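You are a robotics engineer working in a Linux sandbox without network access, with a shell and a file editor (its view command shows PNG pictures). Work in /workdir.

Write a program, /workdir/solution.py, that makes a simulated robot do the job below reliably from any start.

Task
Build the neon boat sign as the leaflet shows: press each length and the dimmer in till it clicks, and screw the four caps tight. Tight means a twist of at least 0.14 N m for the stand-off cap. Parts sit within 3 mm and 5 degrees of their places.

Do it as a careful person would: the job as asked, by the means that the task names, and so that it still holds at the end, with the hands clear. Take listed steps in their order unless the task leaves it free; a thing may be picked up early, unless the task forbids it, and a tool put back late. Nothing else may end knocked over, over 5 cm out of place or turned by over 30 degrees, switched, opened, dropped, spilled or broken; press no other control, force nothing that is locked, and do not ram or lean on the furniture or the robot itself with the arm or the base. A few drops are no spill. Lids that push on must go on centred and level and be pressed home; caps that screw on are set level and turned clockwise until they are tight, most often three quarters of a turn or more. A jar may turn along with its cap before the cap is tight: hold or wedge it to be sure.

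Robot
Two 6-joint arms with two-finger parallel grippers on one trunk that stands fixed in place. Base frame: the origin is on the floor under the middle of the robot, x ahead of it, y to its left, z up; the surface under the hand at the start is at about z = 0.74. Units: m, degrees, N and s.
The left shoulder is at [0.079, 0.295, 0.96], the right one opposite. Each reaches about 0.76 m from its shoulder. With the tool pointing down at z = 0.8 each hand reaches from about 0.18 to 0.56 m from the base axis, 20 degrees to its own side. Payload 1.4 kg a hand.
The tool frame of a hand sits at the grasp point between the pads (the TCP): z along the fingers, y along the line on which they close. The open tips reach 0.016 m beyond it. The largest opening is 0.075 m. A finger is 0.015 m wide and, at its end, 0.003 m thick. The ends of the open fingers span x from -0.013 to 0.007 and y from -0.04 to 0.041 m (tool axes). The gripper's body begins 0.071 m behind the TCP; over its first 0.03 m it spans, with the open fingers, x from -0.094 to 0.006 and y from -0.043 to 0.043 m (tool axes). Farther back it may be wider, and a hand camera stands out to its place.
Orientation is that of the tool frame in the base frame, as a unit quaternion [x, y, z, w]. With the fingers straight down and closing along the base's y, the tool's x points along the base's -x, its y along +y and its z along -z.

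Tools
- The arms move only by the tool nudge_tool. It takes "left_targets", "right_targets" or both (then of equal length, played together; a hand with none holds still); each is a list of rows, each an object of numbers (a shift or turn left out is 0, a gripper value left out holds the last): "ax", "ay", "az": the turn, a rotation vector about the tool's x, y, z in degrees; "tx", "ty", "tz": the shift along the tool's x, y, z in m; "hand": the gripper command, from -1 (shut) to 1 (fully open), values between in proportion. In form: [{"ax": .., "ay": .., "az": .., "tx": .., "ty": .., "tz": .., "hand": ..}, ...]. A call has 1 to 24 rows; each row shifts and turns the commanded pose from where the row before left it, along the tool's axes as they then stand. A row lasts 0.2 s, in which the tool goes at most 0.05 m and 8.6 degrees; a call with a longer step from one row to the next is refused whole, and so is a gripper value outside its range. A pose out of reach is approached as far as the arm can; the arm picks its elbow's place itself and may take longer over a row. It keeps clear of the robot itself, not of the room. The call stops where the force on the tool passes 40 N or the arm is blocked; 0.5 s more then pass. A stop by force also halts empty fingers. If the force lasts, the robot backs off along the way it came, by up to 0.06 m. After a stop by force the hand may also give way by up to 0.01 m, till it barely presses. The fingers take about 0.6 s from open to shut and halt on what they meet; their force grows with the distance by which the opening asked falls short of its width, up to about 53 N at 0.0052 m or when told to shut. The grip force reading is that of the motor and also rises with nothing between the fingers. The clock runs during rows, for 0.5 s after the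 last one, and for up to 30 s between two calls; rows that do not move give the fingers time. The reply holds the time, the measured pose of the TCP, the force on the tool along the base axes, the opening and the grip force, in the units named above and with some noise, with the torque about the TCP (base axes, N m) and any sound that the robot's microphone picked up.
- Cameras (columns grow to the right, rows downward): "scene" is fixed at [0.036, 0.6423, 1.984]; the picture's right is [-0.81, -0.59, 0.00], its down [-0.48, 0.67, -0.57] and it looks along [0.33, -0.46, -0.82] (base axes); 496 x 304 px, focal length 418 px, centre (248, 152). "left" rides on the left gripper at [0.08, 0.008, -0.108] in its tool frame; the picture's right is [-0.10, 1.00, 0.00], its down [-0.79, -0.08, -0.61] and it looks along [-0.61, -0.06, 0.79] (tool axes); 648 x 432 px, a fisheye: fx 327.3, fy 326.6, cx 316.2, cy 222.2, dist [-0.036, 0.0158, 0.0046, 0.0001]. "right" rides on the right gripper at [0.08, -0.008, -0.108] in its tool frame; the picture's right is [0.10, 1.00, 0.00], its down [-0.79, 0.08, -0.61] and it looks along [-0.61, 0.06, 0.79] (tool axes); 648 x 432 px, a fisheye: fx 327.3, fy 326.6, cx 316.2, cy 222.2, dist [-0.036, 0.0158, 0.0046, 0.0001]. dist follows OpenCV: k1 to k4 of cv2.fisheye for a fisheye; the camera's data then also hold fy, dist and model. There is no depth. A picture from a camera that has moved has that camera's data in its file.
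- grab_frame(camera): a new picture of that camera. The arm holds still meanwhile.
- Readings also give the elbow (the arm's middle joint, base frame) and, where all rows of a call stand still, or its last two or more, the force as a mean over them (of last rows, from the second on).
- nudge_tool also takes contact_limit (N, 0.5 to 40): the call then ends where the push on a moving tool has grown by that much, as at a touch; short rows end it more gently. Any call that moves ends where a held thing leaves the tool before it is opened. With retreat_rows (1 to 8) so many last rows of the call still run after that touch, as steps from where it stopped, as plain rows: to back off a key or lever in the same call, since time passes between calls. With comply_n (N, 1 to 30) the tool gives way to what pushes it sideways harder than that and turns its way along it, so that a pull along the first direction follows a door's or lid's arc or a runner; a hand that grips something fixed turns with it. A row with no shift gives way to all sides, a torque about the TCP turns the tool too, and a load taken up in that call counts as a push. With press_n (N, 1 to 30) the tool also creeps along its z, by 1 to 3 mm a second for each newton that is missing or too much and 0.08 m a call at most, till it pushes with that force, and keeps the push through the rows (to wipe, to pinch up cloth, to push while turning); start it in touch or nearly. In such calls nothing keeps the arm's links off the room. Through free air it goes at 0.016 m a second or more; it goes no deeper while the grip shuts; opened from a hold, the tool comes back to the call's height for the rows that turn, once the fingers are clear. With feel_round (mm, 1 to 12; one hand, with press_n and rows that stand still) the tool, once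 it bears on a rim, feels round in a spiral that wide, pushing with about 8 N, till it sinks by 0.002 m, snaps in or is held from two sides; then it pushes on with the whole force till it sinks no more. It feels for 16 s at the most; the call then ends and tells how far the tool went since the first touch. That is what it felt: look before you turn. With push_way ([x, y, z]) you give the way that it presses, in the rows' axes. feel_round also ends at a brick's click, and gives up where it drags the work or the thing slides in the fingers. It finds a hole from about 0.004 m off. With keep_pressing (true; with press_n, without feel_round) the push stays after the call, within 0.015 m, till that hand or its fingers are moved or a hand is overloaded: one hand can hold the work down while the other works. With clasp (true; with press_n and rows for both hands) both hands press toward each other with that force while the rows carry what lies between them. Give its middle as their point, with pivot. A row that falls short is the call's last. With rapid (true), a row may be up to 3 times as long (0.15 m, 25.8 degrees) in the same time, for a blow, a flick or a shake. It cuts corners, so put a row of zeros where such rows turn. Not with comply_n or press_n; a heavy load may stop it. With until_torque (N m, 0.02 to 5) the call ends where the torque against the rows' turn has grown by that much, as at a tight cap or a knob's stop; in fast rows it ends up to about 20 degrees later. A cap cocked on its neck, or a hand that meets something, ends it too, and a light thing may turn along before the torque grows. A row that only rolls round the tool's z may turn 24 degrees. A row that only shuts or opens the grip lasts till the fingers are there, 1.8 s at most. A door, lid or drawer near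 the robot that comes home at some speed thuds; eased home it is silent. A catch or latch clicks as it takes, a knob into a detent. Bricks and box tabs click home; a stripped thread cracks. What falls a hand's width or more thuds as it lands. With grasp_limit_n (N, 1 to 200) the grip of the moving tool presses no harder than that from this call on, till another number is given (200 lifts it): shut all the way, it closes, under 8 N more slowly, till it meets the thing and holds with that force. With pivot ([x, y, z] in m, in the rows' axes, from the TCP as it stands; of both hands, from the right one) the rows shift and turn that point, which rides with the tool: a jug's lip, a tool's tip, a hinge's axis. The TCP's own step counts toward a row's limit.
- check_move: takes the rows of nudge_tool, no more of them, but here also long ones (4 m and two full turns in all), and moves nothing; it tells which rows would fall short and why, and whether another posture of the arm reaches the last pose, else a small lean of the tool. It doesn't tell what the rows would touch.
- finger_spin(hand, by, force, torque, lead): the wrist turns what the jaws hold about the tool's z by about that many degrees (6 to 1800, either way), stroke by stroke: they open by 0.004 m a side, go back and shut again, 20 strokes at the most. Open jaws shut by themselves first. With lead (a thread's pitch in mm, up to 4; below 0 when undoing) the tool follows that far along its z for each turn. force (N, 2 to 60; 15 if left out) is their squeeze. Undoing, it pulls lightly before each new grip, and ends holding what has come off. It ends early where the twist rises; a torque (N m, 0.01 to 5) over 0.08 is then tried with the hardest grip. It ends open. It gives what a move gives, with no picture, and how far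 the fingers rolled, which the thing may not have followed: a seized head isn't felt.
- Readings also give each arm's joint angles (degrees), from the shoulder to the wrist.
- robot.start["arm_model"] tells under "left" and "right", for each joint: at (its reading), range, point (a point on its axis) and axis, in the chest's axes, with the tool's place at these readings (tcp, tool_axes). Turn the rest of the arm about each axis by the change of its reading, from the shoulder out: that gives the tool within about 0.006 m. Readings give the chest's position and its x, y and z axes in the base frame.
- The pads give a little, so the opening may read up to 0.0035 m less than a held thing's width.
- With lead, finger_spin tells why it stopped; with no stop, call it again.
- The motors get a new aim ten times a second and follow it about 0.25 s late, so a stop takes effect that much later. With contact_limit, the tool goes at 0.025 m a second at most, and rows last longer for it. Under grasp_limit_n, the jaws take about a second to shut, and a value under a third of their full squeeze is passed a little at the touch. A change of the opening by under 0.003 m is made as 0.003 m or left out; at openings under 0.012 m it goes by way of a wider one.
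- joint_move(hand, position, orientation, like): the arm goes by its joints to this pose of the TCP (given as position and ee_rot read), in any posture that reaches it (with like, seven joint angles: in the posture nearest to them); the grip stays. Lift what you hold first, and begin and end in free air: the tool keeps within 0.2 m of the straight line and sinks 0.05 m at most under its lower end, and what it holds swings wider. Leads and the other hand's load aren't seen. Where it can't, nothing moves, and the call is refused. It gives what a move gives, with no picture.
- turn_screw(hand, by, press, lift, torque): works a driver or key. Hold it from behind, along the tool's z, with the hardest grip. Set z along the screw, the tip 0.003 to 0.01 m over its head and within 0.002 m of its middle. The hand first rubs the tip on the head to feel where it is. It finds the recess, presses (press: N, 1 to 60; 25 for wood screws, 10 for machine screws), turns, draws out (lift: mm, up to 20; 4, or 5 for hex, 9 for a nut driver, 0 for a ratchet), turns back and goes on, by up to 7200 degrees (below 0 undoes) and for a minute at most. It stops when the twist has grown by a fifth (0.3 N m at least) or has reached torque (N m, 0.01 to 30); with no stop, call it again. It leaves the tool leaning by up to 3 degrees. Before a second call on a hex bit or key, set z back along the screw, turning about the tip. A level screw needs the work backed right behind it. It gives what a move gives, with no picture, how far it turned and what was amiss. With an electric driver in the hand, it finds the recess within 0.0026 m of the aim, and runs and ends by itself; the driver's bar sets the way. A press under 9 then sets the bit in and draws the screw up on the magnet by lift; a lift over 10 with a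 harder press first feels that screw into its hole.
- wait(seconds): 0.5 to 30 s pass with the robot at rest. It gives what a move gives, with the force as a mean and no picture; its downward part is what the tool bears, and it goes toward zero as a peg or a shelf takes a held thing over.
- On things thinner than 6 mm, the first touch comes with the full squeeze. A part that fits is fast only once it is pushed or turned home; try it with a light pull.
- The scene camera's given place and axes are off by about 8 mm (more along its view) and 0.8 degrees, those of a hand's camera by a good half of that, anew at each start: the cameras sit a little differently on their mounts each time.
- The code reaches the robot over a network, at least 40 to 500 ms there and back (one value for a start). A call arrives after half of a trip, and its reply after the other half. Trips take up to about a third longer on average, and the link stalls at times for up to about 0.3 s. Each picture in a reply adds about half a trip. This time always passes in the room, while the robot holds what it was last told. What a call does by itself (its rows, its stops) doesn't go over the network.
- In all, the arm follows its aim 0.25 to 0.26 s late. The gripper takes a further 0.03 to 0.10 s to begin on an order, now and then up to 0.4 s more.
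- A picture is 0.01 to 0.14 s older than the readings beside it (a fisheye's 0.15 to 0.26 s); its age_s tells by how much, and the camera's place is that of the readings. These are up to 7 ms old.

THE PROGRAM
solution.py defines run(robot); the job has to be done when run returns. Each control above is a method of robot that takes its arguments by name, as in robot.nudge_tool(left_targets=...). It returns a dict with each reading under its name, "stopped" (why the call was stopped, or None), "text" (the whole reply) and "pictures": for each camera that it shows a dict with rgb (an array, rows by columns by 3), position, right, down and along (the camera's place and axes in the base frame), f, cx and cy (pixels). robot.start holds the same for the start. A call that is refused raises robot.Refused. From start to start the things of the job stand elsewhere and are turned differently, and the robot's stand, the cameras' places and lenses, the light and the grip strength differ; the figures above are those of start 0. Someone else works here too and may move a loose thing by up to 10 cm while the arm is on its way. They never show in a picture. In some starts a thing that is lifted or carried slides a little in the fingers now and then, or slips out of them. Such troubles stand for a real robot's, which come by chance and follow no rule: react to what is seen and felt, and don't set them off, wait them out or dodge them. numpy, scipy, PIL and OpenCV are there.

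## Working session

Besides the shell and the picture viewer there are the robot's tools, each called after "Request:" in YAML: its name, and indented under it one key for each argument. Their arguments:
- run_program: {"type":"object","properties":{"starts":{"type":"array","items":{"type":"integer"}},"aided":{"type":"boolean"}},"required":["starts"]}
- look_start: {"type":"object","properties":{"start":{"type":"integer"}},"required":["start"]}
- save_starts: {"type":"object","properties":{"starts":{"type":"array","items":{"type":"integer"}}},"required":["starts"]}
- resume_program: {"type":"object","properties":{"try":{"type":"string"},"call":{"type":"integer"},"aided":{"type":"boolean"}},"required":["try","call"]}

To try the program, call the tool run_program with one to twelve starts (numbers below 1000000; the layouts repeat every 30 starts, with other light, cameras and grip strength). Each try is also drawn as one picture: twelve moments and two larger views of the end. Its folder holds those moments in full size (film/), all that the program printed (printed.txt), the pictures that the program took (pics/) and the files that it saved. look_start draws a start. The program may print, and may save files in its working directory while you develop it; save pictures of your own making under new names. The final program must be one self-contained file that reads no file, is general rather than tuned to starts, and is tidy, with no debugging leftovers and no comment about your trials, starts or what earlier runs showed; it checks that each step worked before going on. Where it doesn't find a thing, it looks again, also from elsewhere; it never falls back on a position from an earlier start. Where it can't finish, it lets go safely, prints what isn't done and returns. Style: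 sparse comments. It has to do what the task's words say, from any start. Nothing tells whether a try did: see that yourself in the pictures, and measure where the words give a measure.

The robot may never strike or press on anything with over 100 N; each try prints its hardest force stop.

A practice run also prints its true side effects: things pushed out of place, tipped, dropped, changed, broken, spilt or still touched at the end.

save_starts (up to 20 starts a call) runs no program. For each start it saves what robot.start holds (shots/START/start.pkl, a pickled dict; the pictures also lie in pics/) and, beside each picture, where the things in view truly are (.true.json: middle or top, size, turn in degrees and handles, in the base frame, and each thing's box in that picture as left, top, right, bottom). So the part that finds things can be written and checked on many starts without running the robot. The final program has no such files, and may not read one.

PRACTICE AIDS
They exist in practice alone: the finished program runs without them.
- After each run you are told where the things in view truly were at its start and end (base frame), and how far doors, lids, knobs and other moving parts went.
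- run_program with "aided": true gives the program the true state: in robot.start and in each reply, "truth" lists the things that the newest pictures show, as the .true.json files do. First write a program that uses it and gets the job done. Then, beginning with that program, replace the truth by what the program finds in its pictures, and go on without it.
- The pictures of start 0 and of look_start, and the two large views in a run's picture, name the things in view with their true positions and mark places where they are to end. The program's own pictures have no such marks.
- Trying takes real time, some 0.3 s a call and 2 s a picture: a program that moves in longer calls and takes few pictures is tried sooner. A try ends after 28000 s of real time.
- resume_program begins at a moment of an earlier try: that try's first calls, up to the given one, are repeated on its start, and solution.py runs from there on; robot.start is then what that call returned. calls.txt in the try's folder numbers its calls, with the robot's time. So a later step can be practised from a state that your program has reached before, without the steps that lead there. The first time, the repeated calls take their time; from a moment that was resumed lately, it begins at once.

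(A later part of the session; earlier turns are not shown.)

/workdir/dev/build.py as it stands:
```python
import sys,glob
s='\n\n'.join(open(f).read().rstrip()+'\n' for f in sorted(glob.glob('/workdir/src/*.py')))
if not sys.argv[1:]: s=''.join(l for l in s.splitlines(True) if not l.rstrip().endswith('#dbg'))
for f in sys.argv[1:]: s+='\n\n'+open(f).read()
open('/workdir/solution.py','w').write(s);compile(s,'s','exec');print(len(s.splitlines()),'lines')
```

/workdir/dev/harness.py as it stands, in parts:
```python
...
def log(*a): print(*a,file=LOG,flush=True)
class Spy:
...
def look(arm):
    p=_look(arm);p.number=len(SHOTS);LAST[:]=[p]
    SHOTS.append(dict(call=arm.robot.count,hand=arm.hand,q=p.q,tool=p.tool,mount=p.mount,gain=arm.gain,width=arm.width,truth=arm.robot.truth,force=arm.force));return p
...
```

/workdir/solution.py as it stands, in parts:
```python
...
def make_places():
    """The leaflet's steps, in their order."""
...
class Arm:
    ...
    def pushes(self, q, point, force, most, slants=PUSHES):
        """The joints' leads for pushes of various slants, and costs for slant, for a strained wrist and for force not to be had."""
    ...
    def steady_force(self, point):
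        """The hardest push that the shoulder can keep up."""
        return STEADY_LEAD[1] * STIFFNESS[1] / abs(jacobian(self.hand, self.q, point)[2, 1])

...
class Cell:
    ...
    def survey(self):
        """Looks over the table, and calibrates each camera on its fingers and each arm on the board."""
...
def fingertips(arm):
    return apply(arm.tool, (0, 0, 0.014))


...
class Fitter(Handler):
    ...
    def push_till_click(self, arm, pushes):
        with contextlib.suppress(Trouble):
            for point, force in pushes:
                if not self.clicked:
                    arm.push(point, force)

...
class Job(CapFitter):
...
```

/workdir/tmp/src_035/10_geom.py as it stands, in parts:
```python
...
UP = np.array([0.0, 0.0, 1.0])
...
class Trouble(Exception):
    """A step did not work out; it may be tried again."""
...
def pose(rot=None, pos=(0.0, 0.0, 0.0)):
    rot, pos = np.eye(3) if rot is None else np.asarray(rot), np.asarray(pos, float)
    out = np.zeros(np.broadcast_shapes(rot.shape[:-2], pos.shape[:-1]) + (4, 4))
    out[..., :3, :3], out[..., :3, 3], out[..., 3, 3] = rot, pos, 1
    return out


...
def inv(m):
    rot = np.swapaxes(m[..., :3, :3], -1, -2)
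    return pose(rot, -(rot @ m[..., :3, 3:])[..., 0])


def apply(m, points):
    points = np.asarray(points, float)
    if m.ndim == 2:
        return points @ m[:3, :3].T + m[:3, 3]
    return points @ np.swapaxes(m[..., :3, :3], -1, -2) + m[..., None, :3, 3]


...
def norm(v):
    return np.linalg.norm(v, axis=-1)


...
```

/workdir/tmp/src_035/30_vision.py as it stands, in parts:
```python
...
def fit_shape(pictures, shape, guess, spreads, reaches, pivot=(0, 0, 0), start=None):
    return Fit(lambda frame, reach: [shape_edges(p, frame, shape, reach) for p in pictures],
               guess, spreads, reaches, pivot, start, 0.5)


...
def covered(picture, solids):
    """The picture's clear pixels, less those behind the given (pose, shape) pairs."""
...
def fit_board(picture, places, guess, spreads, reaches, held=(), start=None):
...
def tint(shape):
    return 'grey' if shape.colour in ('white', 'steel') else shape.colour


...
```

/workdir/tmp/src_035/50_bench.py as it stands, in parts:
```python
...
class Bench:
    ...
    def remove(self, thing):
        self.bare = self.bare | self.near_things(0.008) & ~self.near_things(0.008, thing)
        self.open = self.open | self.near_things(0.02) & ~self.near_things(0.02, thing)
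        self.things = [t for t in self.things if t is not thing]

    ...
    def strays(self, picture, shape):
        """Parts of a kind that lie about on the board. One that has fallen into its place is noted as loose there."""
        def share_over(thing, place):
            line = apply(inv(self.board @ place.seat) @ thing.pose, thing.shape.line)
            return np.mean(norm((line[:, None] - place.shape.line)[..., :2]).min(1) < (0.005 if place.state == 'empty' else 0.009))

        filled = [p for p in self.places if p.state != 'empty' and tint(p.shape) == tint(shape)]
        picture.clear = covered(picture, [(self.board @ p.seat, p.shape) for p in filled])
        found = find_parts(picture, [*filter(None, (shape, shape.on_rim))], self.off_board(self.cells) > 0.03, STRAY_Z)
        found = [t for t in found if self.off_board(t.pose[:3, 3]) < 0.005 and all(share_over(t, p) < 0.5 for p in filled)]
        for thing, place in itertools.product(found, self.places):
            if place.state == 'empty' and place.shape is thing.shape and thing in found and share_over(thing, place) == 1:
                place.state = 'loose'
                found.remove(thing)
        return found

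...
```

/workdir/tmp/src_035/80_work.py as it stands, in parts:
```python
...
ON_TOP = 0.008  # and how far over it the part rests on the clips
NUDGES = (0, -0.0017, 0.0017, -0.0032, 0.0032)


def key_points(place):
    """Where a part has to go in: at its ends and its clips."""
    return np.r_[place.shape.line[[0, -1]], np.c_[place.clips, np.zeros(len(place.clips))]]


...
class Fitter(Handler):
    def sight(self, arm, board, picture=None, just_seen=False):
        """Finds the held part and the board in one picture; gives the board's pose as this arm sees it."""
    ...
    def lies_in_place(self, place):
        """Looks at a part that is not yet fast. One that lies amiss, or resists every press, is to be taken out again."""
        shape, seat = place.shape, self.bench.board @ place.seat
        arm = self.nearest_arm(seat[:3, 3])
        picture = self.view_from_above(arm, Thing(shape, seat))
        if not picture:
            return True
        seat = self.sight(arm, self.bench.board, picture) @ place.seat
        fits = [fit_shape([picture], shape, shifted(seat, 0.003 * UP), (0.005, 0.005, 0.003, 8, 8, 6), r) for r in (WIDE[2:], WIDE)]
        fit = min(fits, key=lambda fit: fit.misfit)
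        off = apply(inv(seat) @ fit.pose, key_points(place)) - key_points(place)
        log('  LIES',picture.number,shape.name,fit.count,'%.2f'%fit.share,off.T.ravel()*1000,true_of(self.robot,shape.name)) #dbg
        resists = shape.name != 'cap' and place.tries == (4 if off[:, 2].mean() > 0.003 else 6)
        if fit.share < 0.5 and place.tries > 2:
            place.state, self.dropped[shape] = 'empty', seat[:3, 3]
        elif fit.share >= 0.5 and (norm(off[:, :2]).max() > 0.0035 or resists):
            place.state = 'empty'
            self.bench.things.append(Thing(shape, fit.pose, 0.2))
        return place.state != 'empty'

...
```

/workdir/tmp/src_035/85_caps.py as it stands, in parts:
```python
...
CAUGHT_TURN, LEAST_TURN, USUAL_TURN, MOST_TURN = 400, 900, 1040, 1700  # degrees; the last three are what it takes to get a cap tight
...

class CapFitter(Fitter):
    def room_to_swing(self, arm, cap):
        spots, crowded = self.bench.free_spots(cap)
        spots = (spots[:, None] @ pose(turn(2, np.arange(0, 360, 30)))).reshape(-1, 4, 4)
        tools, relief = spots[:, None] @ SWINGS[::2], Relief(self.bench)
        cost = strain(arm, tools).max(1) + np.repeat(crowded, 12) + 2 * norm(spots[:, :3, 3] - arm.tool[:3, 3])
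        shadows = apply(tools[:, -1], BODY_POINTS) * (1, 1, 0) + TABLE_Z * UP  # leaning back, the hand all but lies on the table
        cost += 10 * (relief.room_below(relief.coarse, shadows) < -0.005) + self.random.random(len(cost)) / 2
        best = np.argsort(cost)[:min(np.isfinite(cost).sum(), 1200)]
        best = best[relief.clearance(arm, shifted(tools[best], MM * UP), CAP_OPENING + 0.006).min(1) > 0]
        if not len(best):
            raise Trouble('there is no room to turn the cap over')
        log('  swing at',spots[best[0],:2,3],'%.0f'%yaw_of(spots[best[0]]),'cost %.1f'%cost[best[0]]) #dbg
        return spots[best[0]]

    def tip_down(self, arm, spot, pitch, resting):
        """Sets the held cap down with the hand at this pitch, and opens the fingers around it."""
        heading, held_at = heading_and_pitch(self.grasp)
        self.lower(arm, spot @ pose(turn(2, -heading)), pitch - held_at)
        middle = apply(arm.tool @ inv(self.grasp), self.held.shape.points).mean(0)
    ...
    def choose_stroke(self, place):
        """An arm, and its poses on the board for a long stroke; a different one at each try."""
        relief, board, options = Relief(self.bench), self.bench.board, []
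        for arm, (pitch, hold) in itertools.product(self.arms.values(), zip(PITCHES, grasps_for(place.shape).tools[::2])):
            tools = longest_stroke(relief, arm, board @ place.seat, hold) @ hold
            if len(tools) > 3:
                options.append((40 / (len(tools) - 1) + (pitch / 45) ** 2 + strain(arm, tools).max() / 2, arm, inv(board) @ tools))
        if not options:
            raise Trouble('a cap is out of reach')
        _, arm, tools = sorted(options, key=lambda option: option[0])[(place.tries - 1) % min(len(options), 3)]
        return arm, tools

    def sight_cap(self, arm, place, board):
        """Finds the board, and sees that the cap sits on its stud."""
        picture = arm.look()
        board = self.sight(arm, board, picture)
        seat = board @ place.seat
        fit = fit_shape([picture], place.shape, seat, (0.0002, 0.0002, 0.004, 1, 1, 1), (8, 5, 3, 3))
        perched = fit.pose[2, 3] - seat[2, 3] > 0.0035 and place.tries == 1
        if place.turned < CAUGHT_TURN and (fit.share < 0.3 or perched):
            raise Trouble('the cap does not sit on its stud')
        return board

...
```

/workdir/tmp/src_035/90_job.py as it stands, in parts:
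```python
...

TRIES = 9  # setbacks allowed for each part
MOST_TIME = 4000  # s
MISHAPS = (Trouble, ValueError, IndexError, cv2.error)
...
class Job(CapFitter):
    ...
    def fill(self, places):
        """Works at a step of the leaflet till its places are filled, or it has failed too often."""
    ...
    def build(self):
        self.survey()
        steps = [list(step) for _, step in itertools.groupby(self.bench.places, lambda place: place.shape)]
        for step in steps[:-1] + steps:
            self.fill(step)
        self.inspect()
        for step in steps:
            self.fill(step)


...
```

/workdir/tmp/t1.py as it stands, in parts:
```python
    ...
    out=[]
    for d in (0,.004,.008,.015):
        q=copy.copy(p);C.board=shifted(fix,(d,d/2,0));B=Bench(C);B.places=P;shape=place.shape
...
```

```bash
cd /workdir; cat > tmp/ed.py <<'EOF'
from dev.sub import sub
sub('/workdir/src/50_bench.py',
"""            line = apply(inv(self.board @ place.seat) @ thing.pose, thing.shape.line)""",
"""            line = apply(inv(board.pose @ place.seat) @ thing.pose, thing.shape.line)""",
"""        filled = [p for p in self.places if p.state != 'empty' and tint(p.shape) == tint(shape)]
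        picture.clear = covered(picture, [(self.board @ p.seat, p.shape) for p in filled])""",
"""        board = fit_board(picture, self.places, self.board, (0.004,) * 3 + (1,) * 3, (8, 5, 3, 3))
        if board.share < 0.45:  # fitted parts would pass for strays
            return []
        filled = [p for p in self.places if p.state != 'empty' and tint(p.shape) == tint(shape)]
        picture.clear = covered(picture, [(board.pose @ p.seat, p.shape) for p in filled])""")
sub('/workdir/src/80_work.py',
"""NUDGES = (0, -0.0017, 0.0017, -0.0032, 0.0032)
""",
"""NUDGES = (0, -0.0017, 0.0017, -0.0032, 0.0032)
AMISS, OFF_STUD = 0.0035, 0.009  # a part lies amiss so far from its place; a cap that has been turned, only so far from its stud
""",
"""        off = apply(inv(seat) @ fit.pose, key_points(place)) - key_points(place)
""",
"""        points = key_points(place) + (shape.name == 'cap') * shape.height * UP  # the tilt of a round top is unsure
        off = apply(inv(seat) @ fit.pose, points) - points
""",
"""(norm(off[:, :2]).max() > 0.0035 or resists)""",
"""(norm(off[:, :2]).max() > (OFF_STUD if place.turned else AMISS) or resists)""")
sub('/workdir/src/85_caps.py',
"""class CapFitter(Fitter):
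""",
"""class CapFitter(Fitter):
    def approach(self, move):
        \"\"\"Keeps the hand from taking a cap whose thread may have caught, as the board would come along.\"\"\"
        lies = super().approach(move)
        for place in self.bench.places:
            if place.turned and place.shape is move.thing.shape.upright and norm((self.bench.board @ place.seat - lies)[:2, 3]) < OFF_STUD:
                self.bench.remove(move.thing)
                place.state = 'loose' if place.state == 'empty' else place.state
                raise Trouble('the cap is on a stud already')
        return lies

""",
"""        \"\"\"An arm, and its poses on the board for a long stroke; a different one at each try.\"\"\"""",
"""        \"\"\"An arm, and its poses on the board for a long stroke; a different one after two tries.\"\"\"""",
"""[(place.tries - 1) % min(len(options), 3)]""",
"""[max(place.tries - 2, 0) % min(len(options), 3)]""",
"""        \"\"\"Finds the board, and sees that the cap sits on its stud.\"\"\"
        picture = arm.look()
        board = self.sight(arm, board, picture)
        seat = board @ place.seat
        fit = fit_shape([picture], place.shape, seat, (0.0002, 0.0002, 0.004, 1, 1, 1), (8, 5, 3, 3))
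        perched = fit.pose[2, 3] - seat[2, 3] > 0.0035 and place.tries == 1
        if place.turned < CAUGHT_TURN and (fit.share < 0.3 or perched):
            raise Trouble('the cap does not sit on its stud')
        return board""",
"""        \"\"\"Finds the board and the cap. This view is slanted, so a doubt only calls for the look from above of the next try.\"\"\"
        picture = arm.look()
        board = self.sight(arm, board, picture)
        if place.tries == 1 and place.turned < CAUGHT_TURN:
            seat = board @ place.seat
            fit = fit_shape([picture], place.shape, seat, (0.0002, 0.0002, 0.004, 1, 1, 1), (8, 5, 3, 3))
            if fit.share < 0.3 or fit.pose[2, 3] - seat[2, 3] > 0.0035:
                raise Trouble('the cap may not sit on its stud')
        return board""")
sub('/workdir/src/90_job.py',
"""        for step in steps[:-1] + steps:
            self.fill(step)
""",
"""        for step in [step for step in steps[:-1] for _ in range(ROUNDS)] + steps:
            self.fill(step)
""",
"""TRIES = 9  # setbacks allowed for each part
""",
"""TRIES = 9  # setbacks allowed for each part in a round
ROUNDS = 3  # that a step gets before the next one is begun
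""")
EOF
PYTHONPATH=/workdir python3 tmp/ed.py; sed -i 's/for d in (0,.004,.008,.015)/for d in (0,.004,.008,.012,.016,.03)/' tmp/t1.py; OMP_NUM_THREADS=1 python3 tmp/t1.py 2>&1 | tail -8; grep -n "height" src/20_shapes.py | head; grep -n "def press" -A 10 src/80_work.py | head -24; grep -n "def guarded" -B1 -A 12 dev/harness.py; grep -n "PRESSED" src/*.py | cut -c1-160
```

```text
1741 board 687 0.88 [[], [], [], [], [], []]
1743 board 907 0.95 [[], [], [], [], [], []]
1755 board 875 0.91 [[], [], [], [], [], []]
1765 board 828 0.91 [[], [], [], [], [], []]
1776 board 886 0.91 [[], [], [], [], [], []]
1789 board 850 0.91 [[], [], [], [], [], []]
1791 board 684 0.88 [[], [], [], [], [], []]
1795 board 873 0.91 [[], [], [], [], [], []]
50:        self.height, self.radius = self.points[:, 2].max(), norm(self.points[:, :2]).max()
344:    def press(self, arm, middle):
345-        """Presses a gripped part harder and harder till the click, at last leaning over beyond its middle."""
346-        beyond, most = middle + 0.8 * (middle - fingertips(arm)) * (1, 1, 0), arm.steady_force(middle) - 0.2
347-        pushes = [(middle, min(force, most)) for before, force in zip((0, *PRESSES), PRESSES) if before + 2 < most]
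348-        self.push_till_click(arm, pushes + [(beyond, min(PRESSES[-1], most - 1))] * int(norm(beyond - middle) > 0.004))
349-
350-    def push_till_click(self, arm, pushes):
351-        with contextlib.suppress(Trouble):
352-            for point, force in pushes:
353-                if not self.clicked:
354-                    arm.push(point, force)
--
423:    def press_again(self, move, place):
424-        """Presses a part that lies loose between its clips: with the fingertips on its top, or with a new grip."""
425-        arm, tool = move.arm, place.seat @ move.hold
426-        log('TOP',place.shape.name,arm.hand,move.kind,move.opening,move.hold[:3,3]*1000,'cost %.1f'%move.cost,'tilt %.0f'%angle_between(tool[:3,2],-UP),'t',self.robot.time,'call',self.robot.count) #dbg
427-        board = self.come_over(arm, tool, arm.near(self.bench.board @ tool, 0.02 * UP), move.opening)
428-        if move.kind == 'poke':
429-            arm.settle(arm.raised(shifted(board @ tool, 0.002 * UP), 0.008), arm.aiming_weights([fingertips(arm)]), 2)
430-            arm.sink_to(board @ tool, 0.002)
431-            log('  touch',(apply(inv(board),arm.tool[:3,3])-tool[:3,3])*1000,'F',arm.force) #dbg
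432-            forces = min(PRESSES[0], arm.steady_force(fingertips(arm)) - 0.2), PRESSES[-1] + 2 * min(place.tries - 1, 3)
433-            self.push_till_click(arm, [(fingertips(arm), force) for force in forces])
41-    return [(x['centre'],x['yaw'],x.get('tilt')) for x in t if name in x['name']]
42:def guarded(f):
43-    def run(robot):
44-        pickle.dump({k:v for k,v in robot.start.items() if k!='pictures'},open('start.pkl','wb'))
45-        try: f(robot)
46-        except Exception: s=traceback.format_exc();log(s);print(s[-600:])
47-        finally: pickle.dump((SHOTS,CALLS),open('calls.pkl','wb'))
48-    return run
49-def cap_height(job,board,place):
50-    p=LAST[0];g=board@place.seat;f=fit_shape([p],place.shape,g,(.0002,.0002,.004,1,1,1),(8,5,3,3))
51-    return 'pic %d h %.1f (%.2f)'%(p.number,1000*(inv(g)@f.pose)[2,3],f.share)
52-def probe(*a): pass
53-def groups(job):
54-    out={}
src/80_work.py:393:                log('  PRESSED',place.shape.name,self.clicked,'short %.1f'%(short*1000)) #dbg
src/80_work.py:439:        log('  PRESSED',place.shape.name,self.clicked) #dbg
```

```bash
cd /workdir; cat > dev/x17.py <<'EOF'
class Enough(Exception): pass
_adv=Job.advance
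def advance(job,places):
    if job.robot.time>400: raise Enough
    job.now=places[0];_adv(job,places)
Job.advance=advance
def press(job,arm,middle):
    place=job.now;seat=job.bench.board@place.seat;rot=seat[:3,:3];c=place.shape.centre
    pts={'centre':middle,'clips':middle+rot@(np.r_[place.clips.mean(0),0]-c),'box':middle-rot@c,'grip':fingertips(arm)}
    most=arm.steady_force(middle)-.2;log('  XP grip at',(c+rot.T@(fingertips(arm)-middle))[:2]*1000,'most %.0f'%most)
    last=0
    for f in (11,14,17,21,25,30,36):
        f=min(f,most)
        if f<last+2: break
        last=f
        for k in job.random.permutation(list(pts)):
            job.push_till_click(arm,[(pts[k],f)])
            if job.clicked: log('XCLICK',place.shape.name,k,round(f));return
            if arm.adrift: log('XSTOP',k,f);return
    log('XNONE',place.shape.name,round(last))
Job.press=press
_pokes=pokes_for
CL={p.shape.name:np.r_[p.clips.mean(0),0] for p in make_places() if len(p.clips)}
def pokes_for(shape,*a):
    s=copy.copy(shape);s.centre=CL[shape.name];return _pokes(s,*a)
_ptc=Job.push_till_click
def ptc(job,arm,pushes):
    if len(pushes)==2 and arm.width>.03:
        for f in (15,19,23,28,33,38):
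            _ptc(job,arm,[(pushes[0][0],f)])
            if job.clicked: log('XPOKE',job.now.shape.name,f);return
            if arm.adrift: break
        log('XPOKE none',f)
    else: _ptc(job,arm,pushes)
Job.push_till_click=ptc
@guarded
def run(robot):
    spy=Spy(robot);job=Job(spy);job.random=np.random.default_rng(int(abs(robot.start['left_position'][0])*1e4+abs(robot.start['right_position'][1])*1e7));job.survey()
    with contextlib.suppress(Enough):
        for name in ('mainsail','jib'): job.fill([p for p in job.bench.places if p.shape.name==name])
    log('END',spy.time)
    print(''.join(l for l in open('log.txt') if l.startswith(('XC','XN','XS','XPO','TROUBLE','END','  XP'))))
EOF
python3 dev/build.py dev/harness.py dev/x17.py; cp solution.py tmp/x17_build.py; (time OMP_NUM_THREADS=1 timeout 300 python3 dev/mock.py 33) 2>&1 | tail -22
```

```text
2768 lines
Setback: the mainsail does not click
Setback: the jib does not click
  XP grip at [ 6.46 -5.89] most 38
XNONE mainsail 36
XPOKE none 38
TROUBLE the mainsail does not click 
  XP grip at [ 6.26 -4.27] most 38
XCLICK mainsail centre 25
  XP grip at [-8.93 -8.06] most 27
XNONE jib 25
XPOKE none 38
TROUBLE the jib does not click 
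  XP grip at [-8.5  -7.66] most 34
XCLICK jib grip 25
END 452.7999999999904

t 453 cpu 20 fixed 2 MB 234

real	0m20.873s
user	0m20.831s
sys	0m0.498s
```

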